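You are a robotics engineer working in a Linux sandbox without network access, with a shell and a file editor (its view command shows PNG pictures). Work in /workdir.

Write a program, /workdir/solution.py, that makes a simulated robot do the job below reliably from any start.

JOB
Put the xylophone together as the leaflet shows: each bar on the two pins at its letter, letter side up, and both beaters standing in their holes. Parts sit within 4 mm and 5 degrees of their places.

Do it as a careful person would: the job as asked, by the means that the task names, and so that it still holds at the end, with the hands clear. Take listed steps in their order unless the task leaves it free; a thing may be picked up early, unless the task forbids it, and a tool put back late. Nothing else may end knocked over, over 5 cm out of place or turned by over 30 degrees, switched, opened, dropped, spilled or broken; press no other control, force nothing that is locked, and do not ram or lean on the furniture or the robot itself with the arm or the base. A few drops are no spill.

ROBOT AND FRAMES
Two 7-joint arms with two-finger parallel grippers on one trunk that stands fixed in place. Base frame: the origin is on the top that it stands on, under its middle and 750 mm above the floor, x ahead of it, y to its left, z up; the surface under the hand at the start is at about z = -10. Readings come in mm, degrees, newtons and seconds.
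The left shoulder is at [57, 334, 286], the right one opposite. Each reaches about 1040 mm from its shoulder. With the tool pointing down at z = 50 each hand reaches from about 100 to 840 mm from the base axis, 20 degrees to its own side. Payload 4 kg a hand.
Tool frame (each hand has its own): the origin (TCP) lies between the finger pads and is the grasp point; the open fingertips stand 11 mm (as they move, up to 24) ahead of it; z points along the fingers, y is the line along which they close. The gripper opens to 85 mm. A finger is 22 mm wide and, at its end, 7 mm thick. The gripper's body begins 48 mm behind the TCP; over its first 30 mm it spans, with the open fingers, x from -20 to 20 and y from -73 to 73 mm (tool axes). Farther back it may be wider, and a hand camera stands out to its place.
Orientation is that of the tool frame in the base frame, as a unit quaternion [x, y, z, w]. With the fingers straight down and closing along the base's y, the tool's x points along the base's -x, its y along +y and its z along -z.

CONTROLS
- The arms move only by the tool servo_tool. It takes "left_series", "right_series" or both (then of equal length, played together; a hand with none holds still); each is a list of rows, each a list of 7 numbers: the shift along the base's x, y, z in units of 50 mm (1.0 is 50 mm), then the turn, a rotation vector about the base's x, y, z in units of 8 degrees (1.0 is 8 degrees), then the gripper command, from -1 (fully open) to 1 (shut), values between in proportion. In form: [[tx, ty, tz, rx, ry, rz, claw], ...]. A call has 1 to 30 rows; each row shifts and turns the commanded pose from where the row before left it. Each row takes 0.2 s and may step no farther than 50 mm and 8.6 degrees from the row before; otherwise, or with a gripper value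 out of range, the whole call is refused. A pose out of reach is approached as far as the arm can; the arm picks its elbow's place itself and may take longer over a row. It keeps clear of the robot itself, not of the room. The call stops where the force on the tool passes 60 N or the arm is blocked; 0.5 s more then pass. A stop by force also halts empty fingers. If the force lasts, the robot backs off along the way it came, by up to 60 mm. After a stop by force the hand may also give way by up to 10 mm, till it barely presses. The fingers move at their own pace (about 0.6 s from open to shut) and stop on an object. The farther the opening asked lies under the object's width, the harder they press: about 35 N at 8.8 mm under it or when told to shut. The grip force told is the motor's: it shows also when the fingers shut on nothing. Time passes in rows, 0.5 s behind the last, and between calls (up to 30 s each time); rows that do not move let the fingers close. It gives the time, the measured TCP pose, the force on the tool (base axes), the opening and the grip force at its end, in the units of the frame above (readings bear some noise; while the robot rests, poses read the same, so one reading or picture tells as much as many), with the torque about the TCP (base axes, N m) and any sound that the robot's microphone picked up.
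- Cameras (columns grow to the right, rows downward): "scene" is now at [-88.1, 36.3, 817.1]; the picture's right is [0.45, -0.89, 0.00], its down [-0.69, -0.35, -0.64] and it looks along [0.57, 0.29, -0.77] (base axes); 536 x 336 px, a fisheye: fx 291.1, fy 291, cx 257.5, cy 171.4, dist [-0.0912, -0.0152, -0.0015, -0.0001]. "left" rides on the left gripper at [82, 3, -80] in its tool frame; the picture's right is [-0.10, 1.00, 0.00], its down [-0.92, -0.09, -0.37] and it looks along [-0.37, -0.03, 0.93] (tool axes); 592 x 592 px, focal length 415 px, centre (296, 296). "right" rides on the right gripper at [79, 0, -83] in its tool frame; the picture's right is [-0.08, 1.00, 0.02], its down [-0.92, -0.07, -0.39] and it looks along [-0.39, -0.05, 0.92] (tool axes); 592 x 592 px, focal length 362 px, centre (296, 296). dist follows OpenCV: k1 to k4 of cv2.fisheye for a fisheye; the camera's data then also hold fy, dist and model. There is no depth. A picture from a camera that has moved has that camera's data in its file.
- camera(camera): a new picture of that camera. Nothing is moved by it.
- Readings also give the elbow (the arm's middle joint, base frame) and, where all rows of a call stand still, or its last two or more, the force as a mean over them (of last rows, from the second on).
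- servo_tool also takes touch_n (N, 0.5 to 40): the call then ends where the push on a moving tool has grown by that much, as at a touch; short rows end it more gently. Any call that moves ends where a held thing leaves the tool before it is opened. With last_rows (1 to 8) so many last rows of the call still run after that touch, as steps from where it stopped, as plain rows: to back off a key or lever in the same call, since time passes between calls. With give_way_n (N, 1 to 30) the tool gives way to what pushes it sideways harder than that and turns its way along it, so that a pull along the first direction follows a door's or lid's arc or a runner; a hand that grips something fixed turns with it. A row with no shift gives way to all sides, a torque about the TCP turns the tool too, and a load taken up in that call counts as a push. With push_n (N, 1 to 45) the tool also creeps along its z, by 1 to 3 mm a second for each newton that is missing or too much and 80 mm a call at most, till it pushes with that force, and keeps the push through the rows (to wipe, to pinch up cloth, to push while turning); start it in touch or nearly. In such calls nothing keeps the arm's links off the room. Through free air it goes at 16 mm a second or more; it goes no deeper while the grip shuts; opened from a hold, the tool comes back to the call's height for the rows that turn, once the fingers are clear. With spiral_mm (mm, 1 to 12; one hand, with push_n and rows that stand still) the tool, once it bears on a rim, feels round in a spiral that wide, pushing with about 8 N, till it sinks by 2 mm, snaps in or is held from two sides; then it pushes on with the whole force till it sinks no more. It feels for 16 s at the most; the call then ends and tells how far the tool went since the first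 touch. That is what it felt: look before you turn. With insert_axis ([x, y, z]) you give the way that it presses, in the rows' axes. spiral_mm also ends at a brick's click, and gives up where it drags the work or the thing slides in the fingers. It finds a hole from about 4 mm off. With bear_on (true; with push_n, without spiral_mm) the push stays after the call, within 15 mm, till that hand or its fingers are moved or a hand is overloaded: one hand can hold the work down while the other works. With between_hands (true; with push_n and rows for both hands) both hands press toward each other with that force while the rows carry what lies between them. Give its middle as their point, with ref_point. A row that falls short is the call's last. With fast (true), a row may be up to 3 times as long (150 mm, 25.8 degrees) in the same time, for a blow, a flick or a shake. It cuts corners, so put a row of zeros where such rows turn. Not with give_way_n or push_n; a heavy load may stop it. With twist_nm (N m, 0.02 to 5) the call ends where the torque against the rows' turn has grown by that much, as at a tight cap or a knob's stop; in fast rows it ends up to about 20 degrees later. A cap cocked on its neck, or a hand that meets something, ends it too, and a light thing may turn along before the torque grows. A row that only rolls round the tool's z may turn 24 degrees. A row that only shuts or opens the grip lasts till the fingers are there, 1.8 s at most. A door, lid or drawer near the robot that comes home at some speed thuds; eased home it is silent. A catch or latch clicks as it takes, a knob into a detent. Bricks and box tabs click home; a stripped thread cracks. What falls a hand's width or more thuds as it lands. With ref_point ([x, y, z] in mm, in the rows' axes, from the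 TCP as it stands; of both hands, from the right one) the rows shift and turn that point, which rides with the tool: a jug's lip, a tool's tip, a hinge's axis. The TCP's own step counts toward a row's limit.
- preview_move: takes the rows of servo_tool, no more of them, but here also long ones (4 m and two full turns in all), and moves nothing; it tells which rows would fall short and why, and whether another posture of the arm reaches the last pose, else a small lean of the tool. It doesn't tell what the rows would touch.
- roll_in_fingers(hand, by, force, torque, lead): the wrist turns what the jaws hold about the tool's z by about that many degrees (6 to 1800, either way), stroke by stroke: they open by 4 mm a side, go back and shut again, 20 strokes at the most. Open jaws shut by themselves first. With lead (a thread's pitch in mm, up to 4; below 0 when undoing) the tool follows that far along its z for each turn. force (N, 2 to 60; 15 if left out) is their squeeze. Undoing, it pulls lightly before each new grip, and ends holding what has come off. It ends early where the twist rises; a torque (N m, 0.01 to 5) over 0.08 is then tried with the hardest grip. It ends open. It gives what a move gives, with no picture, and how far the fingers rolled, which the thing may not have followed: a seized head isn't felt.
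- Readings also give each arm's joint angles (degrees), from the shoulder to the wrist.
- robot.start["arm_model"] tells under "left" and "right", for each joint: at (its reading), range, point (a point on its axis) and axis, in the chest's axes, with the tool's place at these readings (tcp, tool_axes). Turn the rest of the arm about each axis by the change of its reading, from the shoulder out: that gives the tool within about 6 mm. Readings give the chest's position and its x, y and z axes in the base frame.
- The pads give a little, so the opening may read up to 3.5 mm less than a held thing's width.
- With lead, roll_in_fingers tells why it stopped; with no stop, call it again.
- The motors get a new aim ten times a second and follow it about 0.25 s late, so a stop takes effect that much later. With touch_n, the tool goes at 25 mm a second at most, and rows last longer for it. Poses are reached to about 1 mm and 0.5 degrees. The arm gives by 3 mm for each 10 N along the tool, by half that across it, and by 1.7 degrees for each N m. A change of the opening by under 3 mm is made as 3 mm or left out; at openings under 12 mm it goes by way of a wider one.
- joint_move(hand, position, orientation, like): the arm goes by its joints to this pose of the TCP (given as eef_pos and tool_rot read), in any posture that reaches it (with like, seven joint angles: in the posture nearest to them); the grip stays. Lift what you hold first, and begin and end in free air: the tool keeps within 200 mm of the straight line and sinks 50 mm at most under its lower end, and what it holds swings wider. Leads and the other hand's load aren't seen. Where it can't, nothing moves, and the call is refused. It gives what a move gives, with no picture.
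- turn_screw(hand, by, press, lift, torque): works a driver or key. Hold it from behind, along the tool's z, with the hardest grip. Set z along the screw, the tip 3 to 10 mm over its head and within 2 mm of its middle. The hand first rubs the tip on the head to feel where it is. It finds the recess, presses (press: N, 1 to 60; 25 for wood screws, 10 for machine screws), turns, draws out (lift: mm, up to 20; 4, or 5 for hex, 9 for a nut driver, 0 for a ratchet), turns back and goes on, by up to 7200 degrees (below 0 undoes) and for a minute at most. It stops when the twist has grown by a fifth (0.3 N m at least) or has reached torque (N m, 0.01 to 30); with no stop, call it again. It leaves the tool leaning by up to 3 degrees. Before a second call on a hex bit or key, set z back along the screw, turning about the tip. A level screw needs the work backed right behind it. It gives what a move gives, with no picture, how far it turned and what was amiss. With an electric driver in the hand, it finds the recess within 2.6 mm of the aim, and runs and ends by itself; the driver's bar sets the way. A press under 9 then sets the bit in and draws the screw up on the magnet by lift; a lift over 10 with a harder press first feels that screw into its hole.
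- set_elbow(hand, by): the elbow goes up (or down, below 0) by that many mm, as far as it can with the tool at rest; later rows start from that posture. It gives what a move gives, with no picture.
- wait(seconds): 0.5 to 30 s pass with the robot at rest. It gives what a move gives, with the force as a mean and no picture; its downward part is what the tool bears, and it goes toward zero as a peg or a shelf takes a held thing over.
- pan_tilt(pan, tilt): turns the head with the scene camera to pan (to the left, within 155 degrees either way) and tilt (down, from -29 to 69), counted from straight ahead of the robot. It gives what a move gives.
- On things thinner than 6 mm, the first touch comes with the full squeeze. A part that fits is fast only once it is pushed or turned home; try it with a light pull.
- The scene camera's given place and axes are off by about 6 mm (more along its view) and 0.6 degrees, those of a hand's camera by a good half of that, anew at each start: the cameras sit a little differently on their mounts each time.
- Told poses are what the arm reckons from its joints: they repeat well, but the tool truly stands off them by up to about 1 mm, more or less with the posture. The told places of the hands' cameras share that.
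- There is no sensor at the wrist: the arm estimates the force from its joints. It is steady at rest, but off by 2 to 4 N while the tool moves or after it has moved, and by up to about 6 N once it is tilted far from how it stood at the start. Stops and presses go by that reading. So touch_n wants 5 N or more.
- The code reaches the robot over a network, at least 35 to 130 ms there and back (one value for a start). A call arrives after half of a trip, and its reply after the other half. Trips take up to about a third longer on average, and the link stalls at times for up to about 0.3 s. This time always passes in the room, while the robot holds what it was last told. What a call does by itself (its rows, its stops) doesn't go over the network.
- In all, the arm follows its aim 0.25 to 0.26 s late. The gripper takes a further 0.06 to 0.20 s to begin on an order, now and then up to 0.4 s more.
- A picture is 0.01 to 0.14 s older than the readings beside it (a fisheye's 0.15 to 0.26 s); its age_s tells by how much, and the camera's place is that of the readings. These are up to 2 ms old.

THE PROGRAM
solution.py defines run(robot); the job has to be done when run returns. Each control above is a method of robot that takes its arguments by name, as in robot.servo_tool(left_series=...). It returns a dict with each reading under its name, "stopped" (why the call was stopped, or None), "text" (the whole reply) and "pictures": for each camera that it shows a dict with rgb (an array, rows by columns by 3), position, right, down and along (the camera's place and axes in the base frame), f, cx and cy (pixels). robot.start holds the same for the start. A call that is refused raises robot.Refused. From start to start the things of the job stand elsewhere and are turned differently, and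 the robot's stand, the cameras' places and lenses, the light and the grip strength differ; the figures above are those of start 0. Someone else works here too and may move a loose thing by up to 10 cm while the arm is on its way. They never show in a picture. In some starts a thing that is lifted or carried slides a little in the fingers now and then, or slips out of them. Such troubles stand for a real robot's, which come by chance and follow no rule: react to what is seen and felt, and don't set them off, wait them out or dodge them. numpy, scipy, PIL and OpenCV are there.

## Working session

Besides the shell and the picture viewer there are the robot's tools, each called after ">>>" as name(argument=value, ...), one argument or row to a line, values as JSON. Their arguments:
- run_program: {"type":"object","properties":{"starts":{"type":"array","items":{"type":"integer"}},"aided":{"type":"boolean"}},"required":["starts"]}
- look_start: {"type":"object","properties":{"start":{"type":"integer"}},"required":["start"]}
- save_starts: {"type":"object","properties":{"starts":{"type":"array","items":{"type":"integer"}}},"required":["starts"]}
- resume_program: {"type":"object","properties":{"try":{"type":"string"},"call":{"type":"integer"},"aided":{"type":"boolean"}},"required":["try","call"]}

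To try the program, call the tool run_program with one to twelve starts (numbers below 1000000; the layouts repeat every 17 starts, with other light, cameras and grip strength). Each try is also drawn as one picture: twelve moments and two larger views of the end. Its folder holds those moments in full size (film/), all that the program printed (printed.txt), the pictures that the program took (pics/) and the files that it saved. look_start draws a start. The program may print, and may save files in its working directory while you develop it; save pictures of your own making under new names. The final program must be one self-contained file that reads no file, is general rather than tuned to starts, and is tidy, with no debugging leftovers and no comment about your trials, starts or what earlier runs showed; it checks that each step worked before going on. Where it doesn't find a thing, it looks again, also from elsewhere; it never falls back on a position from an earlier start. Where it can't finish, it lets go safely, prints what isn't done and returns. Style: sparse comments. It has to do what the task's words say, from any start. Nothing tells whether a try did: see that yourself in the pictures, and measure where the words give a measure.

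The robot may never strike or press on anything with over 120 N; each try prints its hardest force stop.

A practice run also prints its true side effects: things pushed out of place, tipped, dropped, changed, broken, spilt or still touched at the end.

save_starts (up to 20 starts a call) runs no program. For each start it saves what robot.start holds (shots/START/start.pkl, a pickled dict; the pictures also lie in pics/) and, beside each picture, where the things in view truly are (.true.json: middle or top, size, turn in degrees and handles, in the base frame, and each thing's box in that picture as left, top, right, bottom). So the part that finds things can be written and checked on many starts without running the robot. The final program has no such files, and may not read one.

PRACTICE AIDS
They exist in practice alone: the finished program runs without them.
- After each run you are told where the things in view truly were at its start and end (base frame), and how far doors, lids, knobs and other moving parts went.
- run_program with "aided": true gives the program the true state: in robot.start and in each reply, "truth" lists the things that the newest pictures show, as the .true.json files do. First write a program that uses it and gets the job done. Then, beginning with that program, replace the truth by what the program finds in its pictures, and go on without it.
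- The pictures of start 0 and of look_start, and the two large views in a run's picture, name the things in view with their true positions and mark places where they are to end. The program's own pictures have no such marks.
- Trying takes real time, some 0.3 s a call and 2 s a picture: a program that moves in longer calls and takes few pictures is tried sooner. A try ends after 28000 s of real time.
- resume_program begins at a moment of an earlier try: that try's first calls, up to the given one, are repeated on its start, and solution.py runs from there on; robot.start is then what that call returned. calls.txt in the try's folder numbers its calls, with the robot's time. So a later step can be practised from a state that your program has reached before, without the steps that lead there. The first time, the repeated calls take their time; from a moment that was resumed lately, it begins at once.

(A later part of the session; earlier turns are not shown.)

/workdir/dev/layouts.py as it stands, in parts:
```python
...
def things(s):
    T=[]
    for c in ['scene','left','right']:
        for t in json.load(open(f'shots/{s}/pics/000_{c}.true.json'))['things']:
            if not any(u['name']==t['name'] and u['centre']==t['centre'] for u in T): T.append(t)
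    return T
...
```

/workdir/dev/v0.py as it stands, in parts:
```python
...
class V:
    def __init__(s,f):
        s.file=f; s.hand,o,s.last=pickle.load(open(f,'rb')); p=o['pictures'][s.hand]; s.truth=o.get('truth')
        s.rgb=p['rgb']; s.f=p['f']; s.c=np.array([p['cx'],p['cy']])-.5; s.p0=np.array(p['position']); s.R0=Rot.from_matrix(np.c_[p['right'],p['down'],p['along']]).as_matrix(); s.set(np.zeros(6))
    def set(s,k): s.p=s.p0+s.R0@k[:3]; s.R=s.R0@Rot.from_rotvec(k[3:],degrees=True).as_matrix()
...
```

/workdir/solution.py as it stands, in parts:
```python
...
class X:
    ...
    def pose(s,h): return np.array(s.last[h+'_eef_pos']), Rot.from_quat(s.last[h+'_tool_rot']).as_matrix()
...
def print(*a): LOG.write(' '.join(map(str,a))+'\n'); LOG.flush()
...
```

View /workdir/dev/m.png

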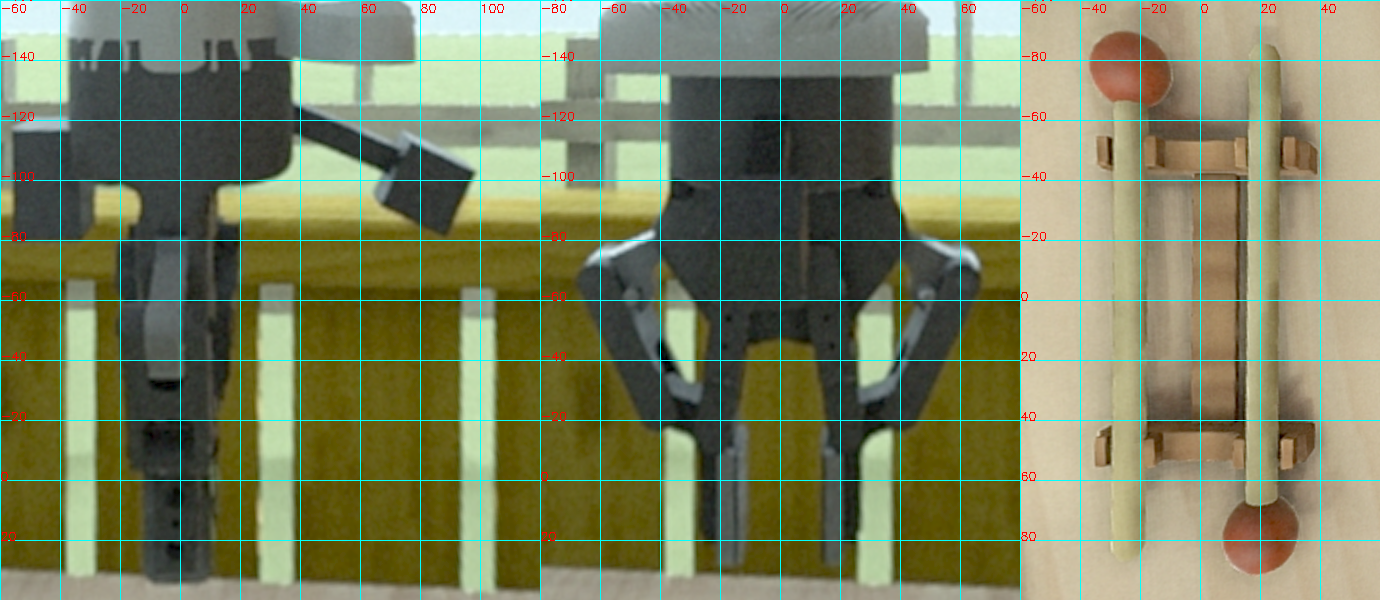

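```bash
cd /workdir; mkdir -p src; cat > src/a_head.py <<'E'
"""Puts the xylophone together in the leaflet's order: the bars from C to g, then the beaters."""
import itertools

import cv2
import numpy as np
from scipy.optimize import differential_evolution
from scipy.spatial.transform import Rotation

# The kit at its nominal size, in mm; its actual scale is measured. The frame's x runs from C to g,
# its y from the letters to the beater block, and its z up from the table.
NOTES = "CDEFGAHcdefg"
BAR_LENGTH = 204.0 - 8.0 * np.arange(12)
HOLE_OFFSET = 0.276 * BAR_LENGTH
BAR_WIDTH, BAR_HEIGHT, HOLE_RADIUS = 25.0, 14.0, 3.5
SLOT_X, SLOT_Y = 34.0 * (np.arange(12) - 5.5), 8.5
BOARD_X, BOARD_Y, BOARD_TOP = 220.5, 118.0, 16.0
RAIL_FOOT, RAIL_CROWN, RAIL_TOP = 9.2, 8.0, 38.3
PIN_RADIUS, PIN_TOP = 2.25, 69.0
BLOCK_X, BLOCK_Y, BLOCK_TOP = (104.7, 215.3), (89.4, 115.6), 52.4
SOCKETS = np.array([[130.0, 102.5, BLOCK_TOP], [190.0, 102.5, BLOCK_TOP]])
LETTERS = np.c_[SLOT_X + [-0.7, -0.3, -0.4, -0.7, -0.5, 0.1, -0.2, -0.6, 0.3, -0.5, -0.4, -0.4],
                -107.4 + np.array([0, 0, -0.2, 0.8, -0.3, -1.7, 0, -2.6, -1.1, -2.5, 0.3, 0.3]),
                np.full(12, BOARD_TOP)]
BALL_RADIUS, SHAFT_RADIUS, SHAFT_LENGTH = 12.5, 5.0, 161.5
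LEAFLET_WIDTH, LEAFLET_HEIGHT, LEAFLET_DEPTH, LEAFLET_SLOPE = 419.0, 264.0, 192.0, 0.58

SIDE = {"left": 1, "right": -1}
UPPER_ARM, FOREARM, WRIST_TO_TCP, FINGERTIP = 420.8, 314.4, 309.5, 24.0
UP = np.array([0.0, 0.0, 1.0])


class Trouble(Exception):
    """A step did not work."""


# ---------------------------------------------------------------- geometry

def unit(v):
    return v / np.maximum(np.linalg.norm(v, axis=-1, keepdims=True), 1e-9)


def wrap(angle):
    return (angle + 180) % 360 - 180


def heading(v):
    return np.degrees(np.arctan2(v[1], v[0]))


def turn(rotvec):
    return Rotation.from_rotvec(rotvec, degrees=True).as_matrix()


def turn_between(start, end):
    return Rotation.from_matrix(end @ start.T).as_rotvec(degrees=True)


def pointing(yaw, lean=0.0, roll=0.0):
    """Fingers down with the camera on the side `yaw`; `lean` swings them toward that side."""
    return Rotation.from_euler("ZYX", [yaw, -lean, 180 + roll], degrees=True).as_matrix()


def pointing_angles(R):
    yaw, pitch, roll = Rotation.from_matrix(R).as_euler("ZYX", degrees=True)
    return np.array([yaw, -pitch, wrap(roll - 180)])


def lattice(xs, ys, zs):
    return np.stack(np.meshgrid(xs, ys, zs, indexing="ij"), -1).astype(float)


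def points(xs, ys, zs):
    return lattice(xs, ys, zs).reshape(-1, 3)


def circle(count):
    angle = np.linspace(0, 2 * np.pi, count, endpoint=False)
    return np.c_[np.cos(angle), np.sin(angle), np.zeros(count)]


def box_distance(P, low, high):
    beyond = np.maximum(np.array(low) - P, P - np.array(high))
    return np.linalg.norm(np.maximum(beyond, 0), axis=-1) + np.minimum(beyond.max(-1), 0)


class Pose:
    """Place, orientation and scale of a thing; calling it maps the thing's points outward."""

    def __init__(self, p, R, scale=1.0):
        self.p, self.R, self.scale = np.array(p, float), R, scale

    def __call__(self, P):
        return self.scale * np.asarray(P, float) @ self.R.T + self.p

    def __matmul__(self, other):
        return Pose(self(other.p), self.R @ other.R, self.scale * other.scale)

    def inverse(self):
        return Pose(-self.p @ self.R / self.scale, self.R.T, 1 / self.scale)

    def shifted(self, by):
        return Pose(self.p + by, self.R, self.scale)

    def nudged(self, x):
        """Shifted by x[:3] and turned by x[3:6] in its own axes."""
        return Pose(self.p + self.R @ x[:3], self.R @ turn(x[3:6]), self.scale)


def robust_step(residuals, x, sigma, spread):
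    """One Gauss-Newton step with a Cauchy loss and a prior of zero, give or take `sigma`."""
    r = residuals(x)
    J = np.stack([(residuals(x + 1e-4 * e) - r) / 1e-4 for e in np.eye(len(x))], 1)
    weight, prior = 1 / (1 + (r / spread) ** 2), (2 / np.asarray(sigma, float)) ** 2
    return x - np.linalg.solve(J.T @ (J * weight[:, None]) + np.diag(prior), J.T @ (r * weight) + prior * x)


E
cat > src/b_view.py <<'E'
# ---------------------------------------------------------------- pictures

def sample(image, pixels, mode=cv2.INTER_LINEAR):
    flat = np.asarray(pixels, np.float32).reshape(-1, 2)
    padded = np.pad(flat, ((0, 1024 - len(flat) % 1024), (0, 0))).reshape(-1, 1024, 2)
    values = cv2.remap(image, padded, None, mode, borderMode=cv2.BORDER_REPLICATE)
    return values.reshape((-1,) + image.shape[2:])[:len(flat)].reshape(pixels.shape[:-1] + image.shape[2:])


def ramp(value, width):
    return np.clip(value / width, -1, 1)


class View:
    """A picture with its camera, corrected by the measured error of the camera's mount."""

    def __init__(self, name, data, mount):
        self.name, self.rgb, self.dist = name, data["rgb"].astype(np.float32), data.get("dist")
        axes = Rotation.from_matrix(np.c_[data["right"], data["down"], data["along"]]).as_matrix()
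        self.told = Pose(data["position"], axes)
        self.camera = self.told.nudged(mount)
        self.focal = np.array([data["f"], data.get("fy", data["f"])])
        self.centre = np.array([data["cx"], data["cy"]]) - 0.5
        self.smooth = cv2.GaussianBlur(self.rgb, (0, 0), 1.0)
        r, g, b = cv2.split(self.smooth + 5)
        self.light = self.rgb.mean(2)
        self.green_excess = g - r
        self.redness, self.yellowness = np.log(r / g), np.log(g / b)
        self.greenness = ramp(np.percentile(self.redness, 2.5) + 0.24 - self.redness, 0.1)

    def project(self, P, camera=None):
        camera = camera or self.camera
        q = (P - camera.p) @ camera.R
        if self.dist is None:
            return q[..., :2] / np.maximum(q[..., 2:], 1.0) * self.focal + self.centre
        angle = np.arctan2(np.hypot(q[..., :1], q[..., 1:2]), q[..., 2:])
        bent = angle * np.polyval([*self.dist[::-1], 1], angle ** 2)
        return unit(q[..., :2]) * bent * self.focal + self.centre

    def ray(self, pixel):
        return unit(self.camera.R @ np.r_[(pixel - self.centre) / self.focal, 1.0])

    def shows(self, pixels, margin=5):
        return ((pixels > margin) & (pixels < np.array(self.light.shape[::-1]) - 1 - margin)).all(-1)

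    def read(self, image, P):
        return sample(image, self.project(P))

    def edges(self, image, pose, outline, reach):
        """Where `image` rises most steeply across each (point, tangent, outward) of an outline."""
        P, tangent, outward = outline
        q = self.project(pose(P))
        n = unit((self.project(pose(P + 0.1 * tangent)) - q)[:, ::-1] * [1, -1])
        n *= np.sign(((self.project(pose(P + 0.1 * outward)) - q) * n).sum(1, keepdims=True))
        offsets = np.arange(-reach - 1, reach + 1.01, 0.5)
        profile = sample(image, q[:, None] + n[:, None] * offsets[:, None], cv2.INTER_CUBIC)
        slope = profile[:, 2:] - profile[:, :-2]
        before, here, after = slope[:, :-2], slope[:, 1:-1], slope[:, 2:]
        peaks = np.where((here > before) & (here >= after), here, 0)
        best = np.arange(len(q)), peaks.argmax(1)
        fine = 0.25 * (before - after)[best] / np.minimum((before - 2 * here + after)[best], -1e-6)
        found = q + n * (offsets[best[1] + 2] + np.clip(fine, -0.5, 0.5))[:, None]
        return found, n, peaks[best] * self.shows(found) * self.shows(q)


def segment(start, end, outward, count):
    start, end = np.array(start, float), np.array(end, float)
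    return np.stack([np.linspace(start, end, count), np.tile(unit(end - start), (count, 1)),
                     np.tile(outward, (count, 1))])


def search_on_table(score, model, table, bounds):
    """The upright pose within bounds (x, y, yaw, scale) at which the model's points score best."""
    def cost(x):
        R = turn(np.outer(x[2], UP)) * x[3][:, None, None]
        return -score(model @ R.transpose(0, 2, 1) + np.c_[x[0], x[1], np.full(x.shape[1], table)][:, None])

    best = differential_evolution(cost, bounds, popsize=40, maxiter=70, tol=1e-3, seed=0, polish=False,
                                  vectorized=True, updating="deferred")
    return -best.fun, Pose([*best.x[:2], table], turn(best.x[2] * UP), best.x[3])


E
cat > src/c_frame.py <<'E'
# ---------------------------------------------------------------- frame and leaflet

def rail_point(k, side, z):
    return np.array([SLOT_X[0] + 34.0 * k, SLOT_Y + side * (HOLE_OFFSET[0] - 2.208 * k), z])


def spot_frame(view, table, scales):
    """Rough pose of the frame from its pattern of green, and how well that matches (up to 1)."""
    slots = np.linspace(0, 11, 16)
    green = np.vstack([points(np.linspace(-212, 212, 20), [-92, SLOT_Y], BOARD_TOP),
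                       points(np.linspace(-212, 85, 16), [92, 110], BOARD_TOP),
                       points(SLOT_X + 17, -111, BOARD_TOP), points([-213, 213], [-105, -80, 0, 15], BOARD_TOP)])
    other = np.vstack([[rail_point(k, side, 30) for k in slots for side in (1, -1)],
                       points(np.linspace(115, 205, 8), 102, 45),
                       points(np.linspace(-212, 212, 16), [-130, 130], 8),
                       points([-233, 233], np.linspace(-110, 110, 9), 8)])

    def score(P):
        q = view.project(P)
        seen = sample(view.greenness, q) * view.shows(q)
        return (seen[:, :len(green)].mean(1) - seen[:, len(green):].mean(1)) / 2

    return max((search_on_table(score, np.vstack([green, other]), table,
                                [(130, 480), (-330, 330), (yaw - 50, yaw + 50), scales]) for yaw in (-90, 90)),
               key=lambda found: found[0])


def spot_leaflet(view, frame):
    """Pose of the middle of the leaflet's lower edge: its paper is less warm than what lies around."""
    along, rise = np.linspace(-0.46, 0.46, 12), np.linspace(0.06, 0.94, 9)

    def border(gap):
        flat = np.vstack([points(along, [-1.4 * gap, 1 + 1.4 * gap], 0), points([-0.5 - gap, 0.5 + gap], rise, 0)])
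        return flat[:, [0, 1, 1]] * [LEAFLET_WIDTH, LEAFLET_HEIGHT * LEAFLET_SLOPE, LEAFLET_HEIGHT]

    def score(P):
        warmth = view.read(view.redness + view.yellowness, P).reshape(len(P), 4, -1)
        paper = np.median(warmth[:, :2], axis=(1, 2), keepdims=True)
        warm = ramp(warmth - paper - 0.1, 0.1)
        return (warm[:, 2:] - warm[:, :2]).mean((1, 2)) / 2

    x, y, table = frame.p
    return search_on_table(score, np.vstack([border(gap) for gap in (-0.05, -0.012, 0.015, 0.05)]), table,
                           [(x + 60, x + 400), (y - 240, y + 240), (-125, -55), (0.85, 1.15)])


def frame_outline(eye, filled):
    """The frame's edges against its green board, as seen from `eye` in the frame's own axes."""
    parts = []
    for side in (1, -1):
        if eye[1] * side < BOARD_Y:
            parts.append(segment([-212, side * BOARD_Y, BOARD_TOP], [212, side * BOARD_Y, BOARD_TOP], [0, -side, 0], 16))
        if eye[0] * side < BOARD_X:
            parts.append(segment([side * BOARD_X, -110, BOARD_TOP], [side * BOARD_X, 85, BOARD_TOP], [-side, 0, 0], 12))
        for flank in (1, -1):
            beside = (eye[1] - rail_point((eye[0] - SLOT_X[0]) / 34, side, 0)[1]) * flank
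            if not -25 < beside < 15:
                half, z = (RAIL_FOOT, BOARD_TOP) if beside > 0 else (RAIL_CROWN, RAIL_TOP)
                out = np.array([0, flank, 0])
                parts.append(segment(rail_point(-0.3, side, z) + half * out, rail_point(11.3, side, z) + half * out, out, 80))
        for k in set(range(12)) - set(filled):
            sight = rail_point(k, side, RAIL_TOP) - eye
            lowest = RAIL_TOP - 9 * sight[2] / max(abs(sight[1]), 1)
            across = unit(np.cross(UP, sight))
            for out in (across, -across) if lowest < 58 else ():
                parts.append(segment(rail_point(k, side, lowest) + PIN_RADIUS * out,
                                     rail_point(k, side, 63) + PIN_RADIUS * out, out, 5))
    z = BOARD_TOP if eye[0] < BLOCK_X[0] else BLOCK_TOP
    parts.append(segment([BLOCK_X[0], 94, z], [BLOCK_X[0], 112, z], [-1, 0, 0], 8))
    z = BOARD_TOP if eye[1] < BLOCK_Y[0] else BLOCK_TOP
    parts.append(segment([110, BLOCK_Y[0], z], [200, BLOCK_Y[0], z], [0, -1, 0], 20))
    return np.concatenate(parts, 1)


def find_mark(view, pose, at, dark):
    """Pixel of the middle of the dark hole or light letter near a point of a level face, or None."""
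    steps = np.linspace(-14, 14, 81)
    patch = at + lattice(steps, steps, 0)[:, :, 0]
    q = view.project(pose(patch))
    if not view.shows(q, 0).all():
        return None
    image = sample(view.light, q, cv2.INTER_CUBIC) * (-1 if dark else 1)
    ground, peak = np.median(image[:, 20:-20]), np.percentile(image[15:-15, 20:-20], 97)
    above = image - ground - (0.5 if dark else 0.3) * (peak - ground)
    _, labels, stats, _ = cv2.connectedComponentsWithStats((above > 0).astype(np.uint8))
    inside = (stats[:, :2] > 0).all(1) & (stats[:, :2] + stats[:, 2:4] < 81).all(1) & (stats[:, 4] > 15)
    blob = inside[labels]
    if peak - ground < 25 or blob.sum() < (570 if dark else 200):
        return None
    return view.project(pose(np.average(patch[blob], 0, None if dark else above[blob])))


class FrameMatch:
    """Edges, letters and sockets of the frame found in a view near where they are expected."""

    def __init__(self, view, frame, reach, filled=()):
        outline = frame_outline(frame.inverse()(view.camera.p), filled)
        found, n, strength = view.edges(view.green_excess, frame, outline, reach)
        good = (strength > 2.5) & (sample(view.greenness, found + 3 * n) > 0) & (sample(view.greenness, found - 2.5 * n) < 0)
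        model, pixels, normals = [outline[0][good]], [found[good]], [n[good]]
        for at in np.vstack([LETTERS, SOCKETS]):
            pixel = find_mark(view, frame, at, dark=at[2] > BOARD_TOP)
            if pixel is not None:
                model.append([at, at])
                pixels.append([pixel, pixel])
                normals.append(2.5 * np.eye(2))
        self.view, self.model, self.pixels, self.normals = view, np.vstack(model), np.vstack(pixels), np.vstack(normals)

    def residuals(self, frame, camera=None):
        return ((self.view.project(frame(self.model), camera) - self.pixels) * self.normals).sum(1)

    def support(self, frame):
        return int((np.abs(self.residuals(frame)) < 1).sum())


def slid(frame, x):
    return frame.nudged(np.r_[x[:3], 0, 0, x[3]])


def calibrate(views, frame):
    """Fits the frame's pose and scale together with the mounts of both hand cameras."""
    def unpack(x):
        fitted = slid(frame, x)
        fitted.scale += x[4] / 100
        mounts = dict(zip(SIDE, x[5:17].reshape(2, 6)))
        return fitted, mounts, [v.told.nudged(mounts[v.name] + own) for v, own in zip(views, x[17:].reshape(-1, 6))]

    def residuals(x):
        fitted, _, cameras = unpack(x)
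        return np.concatenate([match.residuals(fitted, camera) for match, camera in zip(matches, cameras)])

    sigma = [30, 30, 30, 10, 10] + ([3] * 3 + [0.4] * 3) * 2 + ([0.25] * 3 + [0.03] * 3) * len(views)
    x, fitted = np.zeros(len(sigma)), frame
    for reach in (24, 20, 16, 12, 9, 6, 4, 3, 2, 2):
        matches = [FrameMatch(view, fitted, reach) for view in views]
        x = robust_step(residuals, x, sigma, reach / 3)
        fitted, mounts, cameras = unpack(x)
        for view, camera in zip(views, cameras):
            view.camera = camera
    return fitted, mounts, min(match.support(fitted) for match in matches)


def refit_frame(view, frame, filled, doubt):
    """The frame as one view shows it, up to about `doubt` mm from `frame`, and the fit's support."""
    x = np.zeros(4)
    for reach in np.ceil(np.geomspace(3 * doubt, 2, 7)):
        match = FrameMatch(view, slid(frame, x), reach, filled)
        x = robust_step(lambda y: match.residuals(slid(frame, y)), x, [doubt, doubt, 0.6, doubt / 5], reach / 3)
    return slid(frame, x), match.support(slid(frame, x))


E
cat > src/d_bars.py <<'E'
# ---------------------------------------------------------------- bars
# A bar's own axes: origin in the middle of its upper face, x along it, z out of that face.

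def table_redness(view, frame):
    P = frame(points(np.r_[-480:-240:12, 240:480:12], np.arange(-150, 150, 12), 0))
    q = view.project(P)
    q = q[view.shows(q)]
    light = sample(view.light, q)
    return np.median(sample(view.redness, q[light >= np.median(light)]))


def find_holes(view, wood, z, scale):
    """Points on the level z where a small dark disc lies in bar-coloured wood."""
    step = 0.5 if view.camera.p[2] - z < 260 else 0.9
    middle = view.camera.p + view.camera.R[:, 2] * (view.camera.p[2] - z)
    span = step * np.arange(-450, 451)
    plane = lattice(middle[0] + span, middle[1] + span, z)[:, :, 0]
    q = view.project(plane)
    red = sample(view.rgb[..., 0], q, cv2.INTER_CUBIC) + 8
    soft = cv2.GaussianBlur(red, (0, 0), 1.2 / step)
    radius = int(round(7 * scale / step))
    ring = cv2.circle(np.zeros((2 * radius + 1,) * 2, np.uint8), (radius, radius), radius, 1)
    depth = 1 - soft / cv2.erode(soft, ring)
    wooden = cv2.erode(((sample(view.redness, q) > wood) & view.shows(q, 1)).astype(np.uint8), ring, borderValue=0)
    holes = []
    for i, j in np.argwhere((depth > 0.2) & (wooden > 0) & (depth == cv2.dilate(depth, np.ones_like(ring)))):
        box = np.s_[i - radius:i + radius + 1, j - radius:j + radius + 1]
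        around = np.median(red[box][ring > 0])
        near = np.linalg.norm(plane[box] - plane[i, j], axis=2) < 6.5 * scale
        weight = np.clip((around - red[box]) / (around - soft[i, j]) - 0.3, 0, 0.3) * near
        holes.append(np.average(plane[box].reshape(-1, 3), 0, weight.ravel()))
    return holes


def bar_likeness(view, wood, bar, k):
    """Share of the face that has the bars' colour, and share of the surroundings that has not."""
    half = BAR_LENGTH[k] / 2
    face = points(np.linspace(3 - half, half - 3, 30), [-10, 0, 10], 0)
    plain = (face[:, 1] != 0) | ((np.abs(face[:, 0]) > 13) & (np.abs(np.abs(face[:, 0]) - HOLE_OFFSET[k]) > 6))
    q = view.project(bar(face[plain]))
    seen = view.shows(q)
    if seen.mean() < 0.7:
        return 0.0, 0.0
    around = np.vstack([points(np.linspace(-half, half, 10), [-16, 16], 0), points([-half - 4, half + 4], [-8, -4, 0, 4, 8], 0)])
    outside = np.minimum(view.read(view.redness, bar(around)), view.read(view.redness, bar(around - BAR_HEIGHT * UP)))
    return (sample(view.redness, q[seen]) > wood).mean(), (outside < wood).mean()


def shows_letter(view, bar):
    patch = view.read(view.light, bar(points(np.linspace(-14, 14, 40), np.linspace(-9, 9, 26), 0)))
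    return np.percentile(patch, 97) > 1.25 * np.median(patch) + 5


def find_bars(view, wood, z, scale):
    """The bars that lie level with their upper face at z, by note; the spacing of the holes tells it."""
    holes, pairs = find_holes(view, wood, z, scale), []
    for (i, a), (j, b) in itertools.combinations(enumerate(holes), 2):
        misfit = np.abs(np.linalg.norm(b - a) / scale - 2 * HOLE_OFFSET)
        k = int(misfit.argmin())
        if misfit[k] < 1.7:
            bar = Pose((a + b) / 2, turn(heading(b - a) * UP), scale)
            face, around = bar_likeness(view, wood, bar, k)
            if face > 0.85 and around > 0.5:
                pairs.append((face + around, {i, j}, k, bar))
                bar.dbg = (np.linalg.norm(b - a) / scale - 2 * HOLE_OFFSET[k], face, around)  #D
    bars, used = {}, set()
    for _, ends, k, bar in sorted(pairs, key=lambda pair: -pair[0]):
        if not ends & used and k not in bars:
            bars[k] = bar
            used |= ends
    return bars


E
cat > dev/build.py <<'E'
import glob,sys,re
src=''.join(open(f).read() for f in sorted(glob.glob('/workdir/src/[a-y]_*.py')))
open('/workdir/dev/lib.py','w').write(src+open('/workdir/src/z_debug.py').read().split('#RUNONLY')[0])
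if 'final' in sys.argv: src=''.join(l for l in src.splitlines(True) if not l.rstrip().endswith('#D'))
else: src+=open('/workdir/src/z_debug.py').read()
if 'lib' not in sys.argv: open('/workdir/solution.py','w').write(src)
E
cat > src/z_debug.py <<'E'

np.set_printoptions(precision=2,suppress=True,linewidth=200)
def log(*a): print(*a)
#RUNONLY
E
cat > dev/t1.py <<'E'
import sys,pickle,glob,time; sys.path.insert(0,'dev')
from lib import *
from layouts import things
def load(f,m=np.zeros(6)):
    c,o,l=pickle.load(open(f,'rb')); return View(c,o['pictures'][c],m[c] if isinstance(m,dict) else m)
if __name__=='__main__':
  for s in (0,1,4,11):
    run=f'runs/004_start{s}'; T={t['name']:t for t in things(s)}
    v=load(glob.glob(run+'/v*scene.pkl')[0]); t=time.time(); sc,F=spot_frame(v,-5,(.88,1.12)); print(s,'frame',round(sc,2),F.p,heading(F.R[:,0]).round(1),F.scale.round(3),T['xylophone frame']['centre'],round(time.time()-t,1))
    t=time.time(); sc,Lf=spot_leaflet(v,F); print('  leaf',round(sc,2),Lf([0,96,0]),heading(Lf.R[:,0]).round(1),(Lf.scale*419).round(),[T.get('leaflet',{}).get(k) for k in('centre','yaw','size')],round(time.time()-t,1))
    vs=[load(f) for f in sorted(glob.glob(run+'/v*fr.pkl'))]; vs=[vs[i] for i in (0,3,5,6,7,10,12,13)]; t=time.time()
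    F,M,sup=calibrate(vs,F); print('  cal',F.p,heading(F.R[:,0]).round(2),F.scale.round(4),M,sup,round(time.time()-t,1)); pickle.dump((F.p,F.R,F.scale,M),open(run+'/cal2.pk','wb'))
    for i,f in enumerate(sorted(glob.glob(run+'/v*sv.pkl'))):
        v=load(f,M); t=time.time()
        if i%2==0: wood=table_redness(v,F)+.22
        B=find_bars(v,wood,F.p[2]+14*F.scale,F.scale); o=[]
        for k,b in sorted(B.items()):
            n=('low ' if k<7 else 'high ')+NOTES[k].lower()+' note bar'; e=np.linalg.norm(b.p[:2]-T[n]['centre'][:2]) if n in T else -1
            o.append(f'{NOTES[k]} e{e:.1f} m{b.dbg[0]:.1f} {b.dbg[1]:.2f}/{b.dbg[2]:.2f}{"" if shows_letter(v,b) else " NOLETTER"}')
        print('  ',round(wood-.22,2),round(float(np.median([np.median(v.read(v.redness,b(points(np.linspace(-50,50,9),[-8,8],0)))) for b in B.values()])),2),' | '.join(o))
E
python3 dev/build.py lib; python3 dev/t1.py
```

```text
0 frame 0.99 [269.   156.84  -5.  ] -84.4 0.962 [284.0, 165.0, 25.0] 0.3
  leaf 0.89 [536.27 167.54  -5.  ] -90.6 413.0 [[557.0, 178.0, 123.0], -90.0, [419.0, 192.0, 264.0]] 0.2
  cal [284.27 164.98 -10.79] -84.23 0.9993 {'left': array([-2.75, -0.04, -2.39,  0.02, -0.25,  0.64]), 'right': array([-3.63, -3.53,  1.19,  0.07,  0.1 , -0.04])} 189 1.1
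   0.03 0.35 C e2.1 m0.3 0.98/1.00 | D e1.7 m0.1 0.98/1.00 | H e-1.0 m0.2 0.90/1.00 | e e1.3 m0.1 1.00/1.00 | f e0.8 m0.2 1.00/1.00 | g e2.0 m0.1 0.99/1.00
   0.03 0.35 F e2.0 m0.5 1.00/1.00 | e e1.7 m0.2 1.00/1.00 | f e1.0 m0.2 1.00/1.00 | g e2.3 m0.3 1.00/1.00
   0.1 0.45 E e1.3 m0.2 1.00/1.00 | G e0.9 m-0.1 1.00/1.00 | A e0.4 m0.0 0.98/1.00 | c e1.0 m0.0 1.00/1.00 | d e0.8 m0.0 1.00/1.00
   0.1 0.44 E e2.6 m0.0 1.00/1.00 | G e2.5 m0.1 0.98/1.00 | A e2.0 m0.1 0.98/1.00 | c e1.6 m0.1 1.00/1.00 | d e1.9 m0.0 1.00/1.00
1 frame 0.99 [259.09  23.53  -5.  ] -94.8 1.062 [260.0, 15.0, 33.0] 0.3
  leaf 0.87 [566.45 -40.14  -5.  ] -90.0 402.0 [[571.0, -53.0, 124.0], -91.0, [405.0, 186.0, 256.0]] 0.1
  cal [260.42  14.62  -4.17] -95.39 1.0769 {'left': array([-2.22, -1.17, -3.9 ,  0.01, -0.09,  0.26]), 'right': array([-0.43,  3.23,  5.1 ,  0.61,  0.08,  0.13])} 135 1.0
   0.21 0.71 E e0.6 m0.1 1.00/1.00 | F e0.5 m0.0 1.00/1.00 | H e0.1 m-0.2 1.00/1.00 | c e0.6 m-0.2 1.00/1.00 | f e0.2 m0.1 1.00/1.00 | g e0.4 m0.1 1.00/1.00
   0.21 0.7 E e1.1 m-0.0 1.00/1.00 | F e1.1 m0.2 1.00/1.00 | G e0.6 m0.9 1.00/1.00 | H e0.8 m-0.0 1.00/1.00 | c e0.8 m0.4 1.00/1.00 | f e0.4 m0.1 1.00/0.93 | g e0.3 m0.1 1.00/1.00
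   0.11 0.64 C e1.1 m0.2 1.00/1.00 | D e1.3 m0.0 1.00/1.00 | A e2.1 m0.2 1.00/0.87 | d e1.5 m0.3 1.00/1.00 | e e1.8 m0.1 1.00/1.00
   0.11 0.64 C e1.8 m0.1 1.00/0.83 | D e1.8 m0.1 1.00/0.83 | d e2.2 m0.1 1.00/1.00 | e e2.4 m0.0 1.00/1.00
4 frame 0.96 [ 270.65 -166.65   -5.  ] 88.9 1.004 [259.0, -174.0, 29.0] 0.3
  leaf 0.78 [ 654.78 -179.82   -5.  ] -88.3 451.0 [None, None, None] 0.1
  cal [ 259.27 -174.5    -6.95] 88.74 0.9832 {'left': array([-2.98, -1.71,  3.23, -0.04, -0.03,  0.07]), 'right': array([ 3.66,  0.96, -3.55,  0.04, -0.17, -0.39])} 188 1.1
   0.11 0.59 C e0.6 m0.1 1.00/1.00 | E e0.7 m-0.2 1.00/1.00 | F e0.7 m-0.1 1.00/1.00 | c e0.1 m-0.1 1.00/1.00 | d e0.5 m-0.1 1.00/1.00 | e e1.0 m-0.1 1.00/1.00 | f e0.7 m0.2 1.00/1.00
   0.11 0.59 E e0.7 m0.3 1.00/1.00 | F e0.6 m0.2 1.00/1.00 | d e1.0 m0.1 1.00/1.00 | e e0.5 m0.3 1.00/1.00 | f e0.6 m0.0 1.00/1.00
   0.14 0.61 D e0.6 m0.0 1.00/1.00 | G e0.3 m-0.1 0.98/1.00 | A e0.6 m0.1 1.00/1.00 | H e1.0 m0.0 1.00/1.00 | g e0.7 m0.1 1.00/1.00
   0.14 0.62 D e0.7 m-0.1 1.00/1.00 | G e0.6 m-0.0 0.93/1.00 | A e0.7 m-0.2 1.00/1.00 | H e1.1 m0.1 1.00/1.00 | g e0.9 m0.1 1.00/1.00
11 frame 0.64 [ 336.98 -115.59   -5.  ] -93.6 0.981 [337.0, -127.0, 22.0] 0.3
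  leaf 0.8 [632.47 -48.97  -5.  ] -88.4 435.0 [None, None, None] 0.1
  cal [ 337.01 -125.95  -11.36] -93.97 0.9281 {'left': array([-3.33, -1.29,  2.82,  0.18,  0.06, -0.47]), 'right': array([-2.06, -3.95, -5.75, -0.08,  0.55, -0.19])} 204 1.1
   0.2 0.73 C e0.5 m0.3 1.00/1.00 | D e1.1 m-0.1 1.00/1.00 | E e0.6 m0.3 1.00/1.00 | F e1.2 m0.2 1.00/1.00 | G e0.9 m-0.1 1.00/1.00 | H e1.2 m0.6 1.00/1.00 | e e0.8 m0.2 1.00/1.00
   0.2 0.72 C e1.2 m-0.1 1.00/1.00 | E e0.9 m0.4 1.00/1.00 | F e0.5 m0.1 1.00/1.00 | G e0.8 m0.1 1.00/1.00 | H e2.4 m0.2 1.00/0.83 | e e1.5 m0.2 1.00/1.00
   0.06 0.59 A e0.5 m0.3 1.00/1.00 | c e0.8 m0.4 1.00/1.00 | d e0.4 m0.3 1.00/1.00 | f e0.6 m0.3 1.00/1.00 | g e1.3 m0.3 1.00/1.00
   0.06 0.58 A e1.8 m0.3 1.00/0.83 | c e2.3 m0.2 1.00/1.00 | d e1.9 m0.1 1.00/0.80 | f e1.8 m0.1 1.00/1.00 | g e1.8 m0.2 1.00/0.83
```

>>> save_starts(
  starts=[20,21,22,23,24,25,26,27,28,29,30,31,32,33,34,35,36,37,38,39],
)

```text
shots/20: start.pkl, pics/000_scene.true.json, pics/000_right.true.json, pics/000_left.true.json
shots/21: start.pkl, pics/000_scene.true.json, pics/000_right.true.json, pics/000_left.true.json
shots/22: start.pkl, pics/000_scene.true.json, pics/000_right.true.json, pics/000_left.true.json
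shots/23: start.pkl, pics/000_scene.true.json, pics/000_right.true.json, pics/000_left.true.json
shots/24: start.pkl, pics/000_scene.true.json, pics/000_right.true.json, pics/000_left.true.json
shots/25: start.pkl, pics/000_scene.true.json, pics/000_right.true.json, pics/000_left.true.json
shots/26: start.pkl, pics/000_scene.true.json, pics/000_right.true.json, pics/000_left.true.json
shots/27: start.pkl, pics/000_scene.true.json, pics/000_right.true.json, pics/000_left.true.json
shots/28: start.pkl, pics/000_scene.true.json, pics/000_right.true.json, pics/000_left.true.json
shots/29: start.pkl, pics/000_scene.true.json, pics/000_right.true.json, pics/000_left.true.json
shots/30: start.pkl, pics/000_scene.true.json, pics/000_right.true.json, pics/000_left.true.json
shots/31: start.pkl, pics/000_scene.true.json, pics/000_right.true.json, pics/000_left.true.json
shots/32: start.pkl, pics/000_scene.true.json, pics/000_right.true.json, pics/000_left.true.json
shots/33: start.pkl, pics/000_scene.true.json, pics/000_right.true.json, pics/000_left.true.json
shots/34: start.pkl, pics/000_scene.true.json, pics/000_right.true.json, pics/000_left.true.json
shots/35: start.pkl, pics/000_scene.true.json, pics/000_right.true.json, pics/000_left.true.json
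shots/36: start.pkl, pics/000_scene.true.json, pics/000_right.true.json, pics/000_left.true.json
shots/37: start.pkl, pics/000_scene.true.json, pics/000_right.true.json, pics/000_left.true.json
shots/38: start.pkl, pics/000_scene.true.json, pics/000_right.true.json, pics/000_left.true.json
shots/39: start.pkl, pics/000_scene.true.json, pics/000_right.true.json, pics/000_left.true.json
```

```bash
cd /workdir; cat > dev/t2.py <<'E'
import sys,pickle,glob,time; sys.path.insert(0,'dev')
from lib import *
from layouts import things
rows=[]
for s in range(40):
    T=things(s); d=pickle.load(open(f'shots/{s}/start.pkl','rb')); t=[t for t in T if 'frame' in t['name']][0]
    if any(t['tilt'] for t in T if 'bar' in t['name']): print('TILT',s)
    F=Pose([*t['centre'][:2],t['foot_top_z'][0]],turn(t['yaw']*UP),t['size'][0]/444)
    for c in ('left','right','scene'):
        v=View(c,d['pictures'][c],np.zeros(6))
        def col(P):
            q=v.project(P); q=q[v.shows(q)&(q[:,1]<390)]
            if len(q)<12: return [np.nan]*3
            return [np.median(sample(i,q)) for i in (v.redness,v.yellowness,v.light)]
        bars=np.vstack([Pose([*t['centre'][:2],t['foot_top_z'][1]],turn((t['yaw']+90)*UP))(points(np.linspace(-50,50,12),[-3,3],0)) for t in T if 'bar' in t['name']])
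        rows.append((s,c=='scene',*col(F(points(np.r_[-480:-240:12, 240:480:12], np.arange(-150, 150, 12), 0))),*col(bars),*col(F(points(np.linspace(-200,80,20),[-85,8,90],16))),*col(F([rail_point(k,g,38) for k in np.linspace(0,11,30) for g in (1,-1)]))))
R=np.array(rows)
for sc in (0,1):
    r=R[R[:,1]==sc]; print('scene' if sc else 'hand','table',np.nanpercentile(r[:,2:5],[0,10,50,90,100],axis=0).T.round(2).tolist())
    for n,i in(('bar',5),('board',8),('rail',11)):
        x=np.c_[r[:,i:i+2]-r[:,2:4],r[:,i+2]/r[:,4],(r[:,i]-r[:,2])+.4*(r[:,i+1]-r[:,3])]; print(' ',n,np.nanpercentile(x,[0,10,50,90,100],axis=0).T.round(2).tolist())
E
python3 dev/t2.py
```

```text
hand table [[-0.02, 0.05, 0.14, 0.24, 0.46], [0.02, 0.09, 0.2, 0.36, 0.53], [66.67, 97.66, 130.79, 168.94, 181.97]]
  bar [[-0.0, 0.27, 0.42, 0.53, 0.59], [-0.02, 0.08, 0.29, 0.57, 0.78], [0.42, 0.49, 0.6, 0.8, 1.13], [0.02, 0.42, 0.53, 0.67, 0.73]]
  board [[-0.72, -0.53, -0.42, -0.34, -0.32], [-0.25, 0.01, 0.13, 0.23, 0.28], [0.37, 0.42, 0.53, 0.73, 0.89], [-0.82, -0.48, -0.37, -0.31, -0.26]]
  rail [[-0.02, 0.02, 0.09, 0.19, 0.24], [0.21, 0.28, 0.5, 0.71, 0.88], [0.54, 0.6, 0.74, 0.96, 1.17], [0.13, 0.2, 0.29, 0.37, 0.44]]
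scene table [[0.02, 0.07, 0.14, 0.23, 0.29], [0.04, 0.1, 0.19, 0.31, 0.37], [89.17, 100.25, 122.49, 142.23, 165.64]]
  bar [[0.07, 0.18, 0.31, 0.42, 0.46], [-0.02, 0.04, 0.13, 0.32, 0.41], [0.54, 0.56, 0.67, 0.76, 0.79], [0.1, 0.24, 0.37, 0.47, 0.57]]
  board [[-0.56, -0.52, -0.43, -0.35, -0.31], [0.02, 0.06, 0.11, 0.23, 0.3], [0.37, 0.42, 0.51, 0.62, 0.69], [-0.48, -0.46, -0.37, -0.31, -0.29]]
  rail [[-0.39, -0.06, 0.03, 0.09, 0.15], [0.13, 0.22, 0.34, 0.53, 0.68], [0.36, 0.56, 0.76, 0.87, 1.06], [-0.33, 0.07, 0.19, 0.24, 0.3]]
```

```bash
cd /workdir; cat > dev/t3.py <<'E'
import sys,pickle,glob,time; sys.path.insert(0,'dev')
from lib import *
from layouts import things
def layout(s):
    T={}
    for q in (s+34,s+17,s):
        if q<40:
            for t in things(q): T[t['name']]=t
    t=T['xylophone frame']; sc=t['size'][0]/444; F=Pose([*t['centre'][:2],t['foot_top_z'][0]],turn(t['yaw']*UP),sc); B={}
    for k in range(12):
        t=T.get(('low ' if k<7 else 'high ')+NOTES[k].lower()+' note bar')
        if t: B[k]=Pose([*t['centre'][:2],F.p[2]+14*sc],turn((t['yaw']+90)*UP),sc)
    t=T['leaflet']; Lf=Pose([*t['centre'][:2],F.p[2]],turn(t['yaw']*UP),t['size'][0]/419); Lf.p=Lf([0,-96,0])
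    return F,B,Lf
if __name__=='__main__':
  for s in range(17):
    F,B,Lf=layout(s); o=[]
    for k,b in B.items():
        g=[]
        for off in (-30,0,30):
            P=b(points([off-11,off+11],[-12.5,12.5],-5))
            g.append((box_distance(F.inverse()(P),[-222,-119,0],[222,119,16]).min()*F.scale,min([box_distance(c.inverse()(P),[-BAR_LENGTH[j]/2,-12.5,-14],[BAR_LENGTH[j]/2,12.5,0]).min()*F.scale for j,c in B.items() if j>k]+[99])))
        g=np.array(g)
        if g[1,0]<20: o.append(f'{NOTES[k]} frame {g[:,0].round()}')
        if g[1,1]<20: o.append(f'{NOTES[k]} bar {g[:,1].round()}')
    print(s,len(B),o)
E
python3 dev/t3.py
```

```text
0 12 ['E bar [17. 17. 17.]']
1 12 ['F bar [20. 20. 21.]', 'A frame [10. 10. 10.]']
2 12 ['D frame [21. 18. 16.]', 'D bar [18. 19. 20.]', 'E frame [13. 14. 15.]']
3 12 ['E bar [18. 19. 28.]', 'd frame [ 7. 13. 19.]']
4 12 ['E bar [43. 19. 16.]']
5 12 ['H bar [15. 15. 15.]']
6 12 []
7 11 []
8 12 []
9 12 ['d frame [25. 17. 16.]']
10 12 []
11 12 ['A bar [39. 18. 16.]']
12 11 []
13 12 ['E frame [5. 6. 8.]']
14 12 ['C bar [19. 20. 20.]']
15 11 []
16 12 []
```

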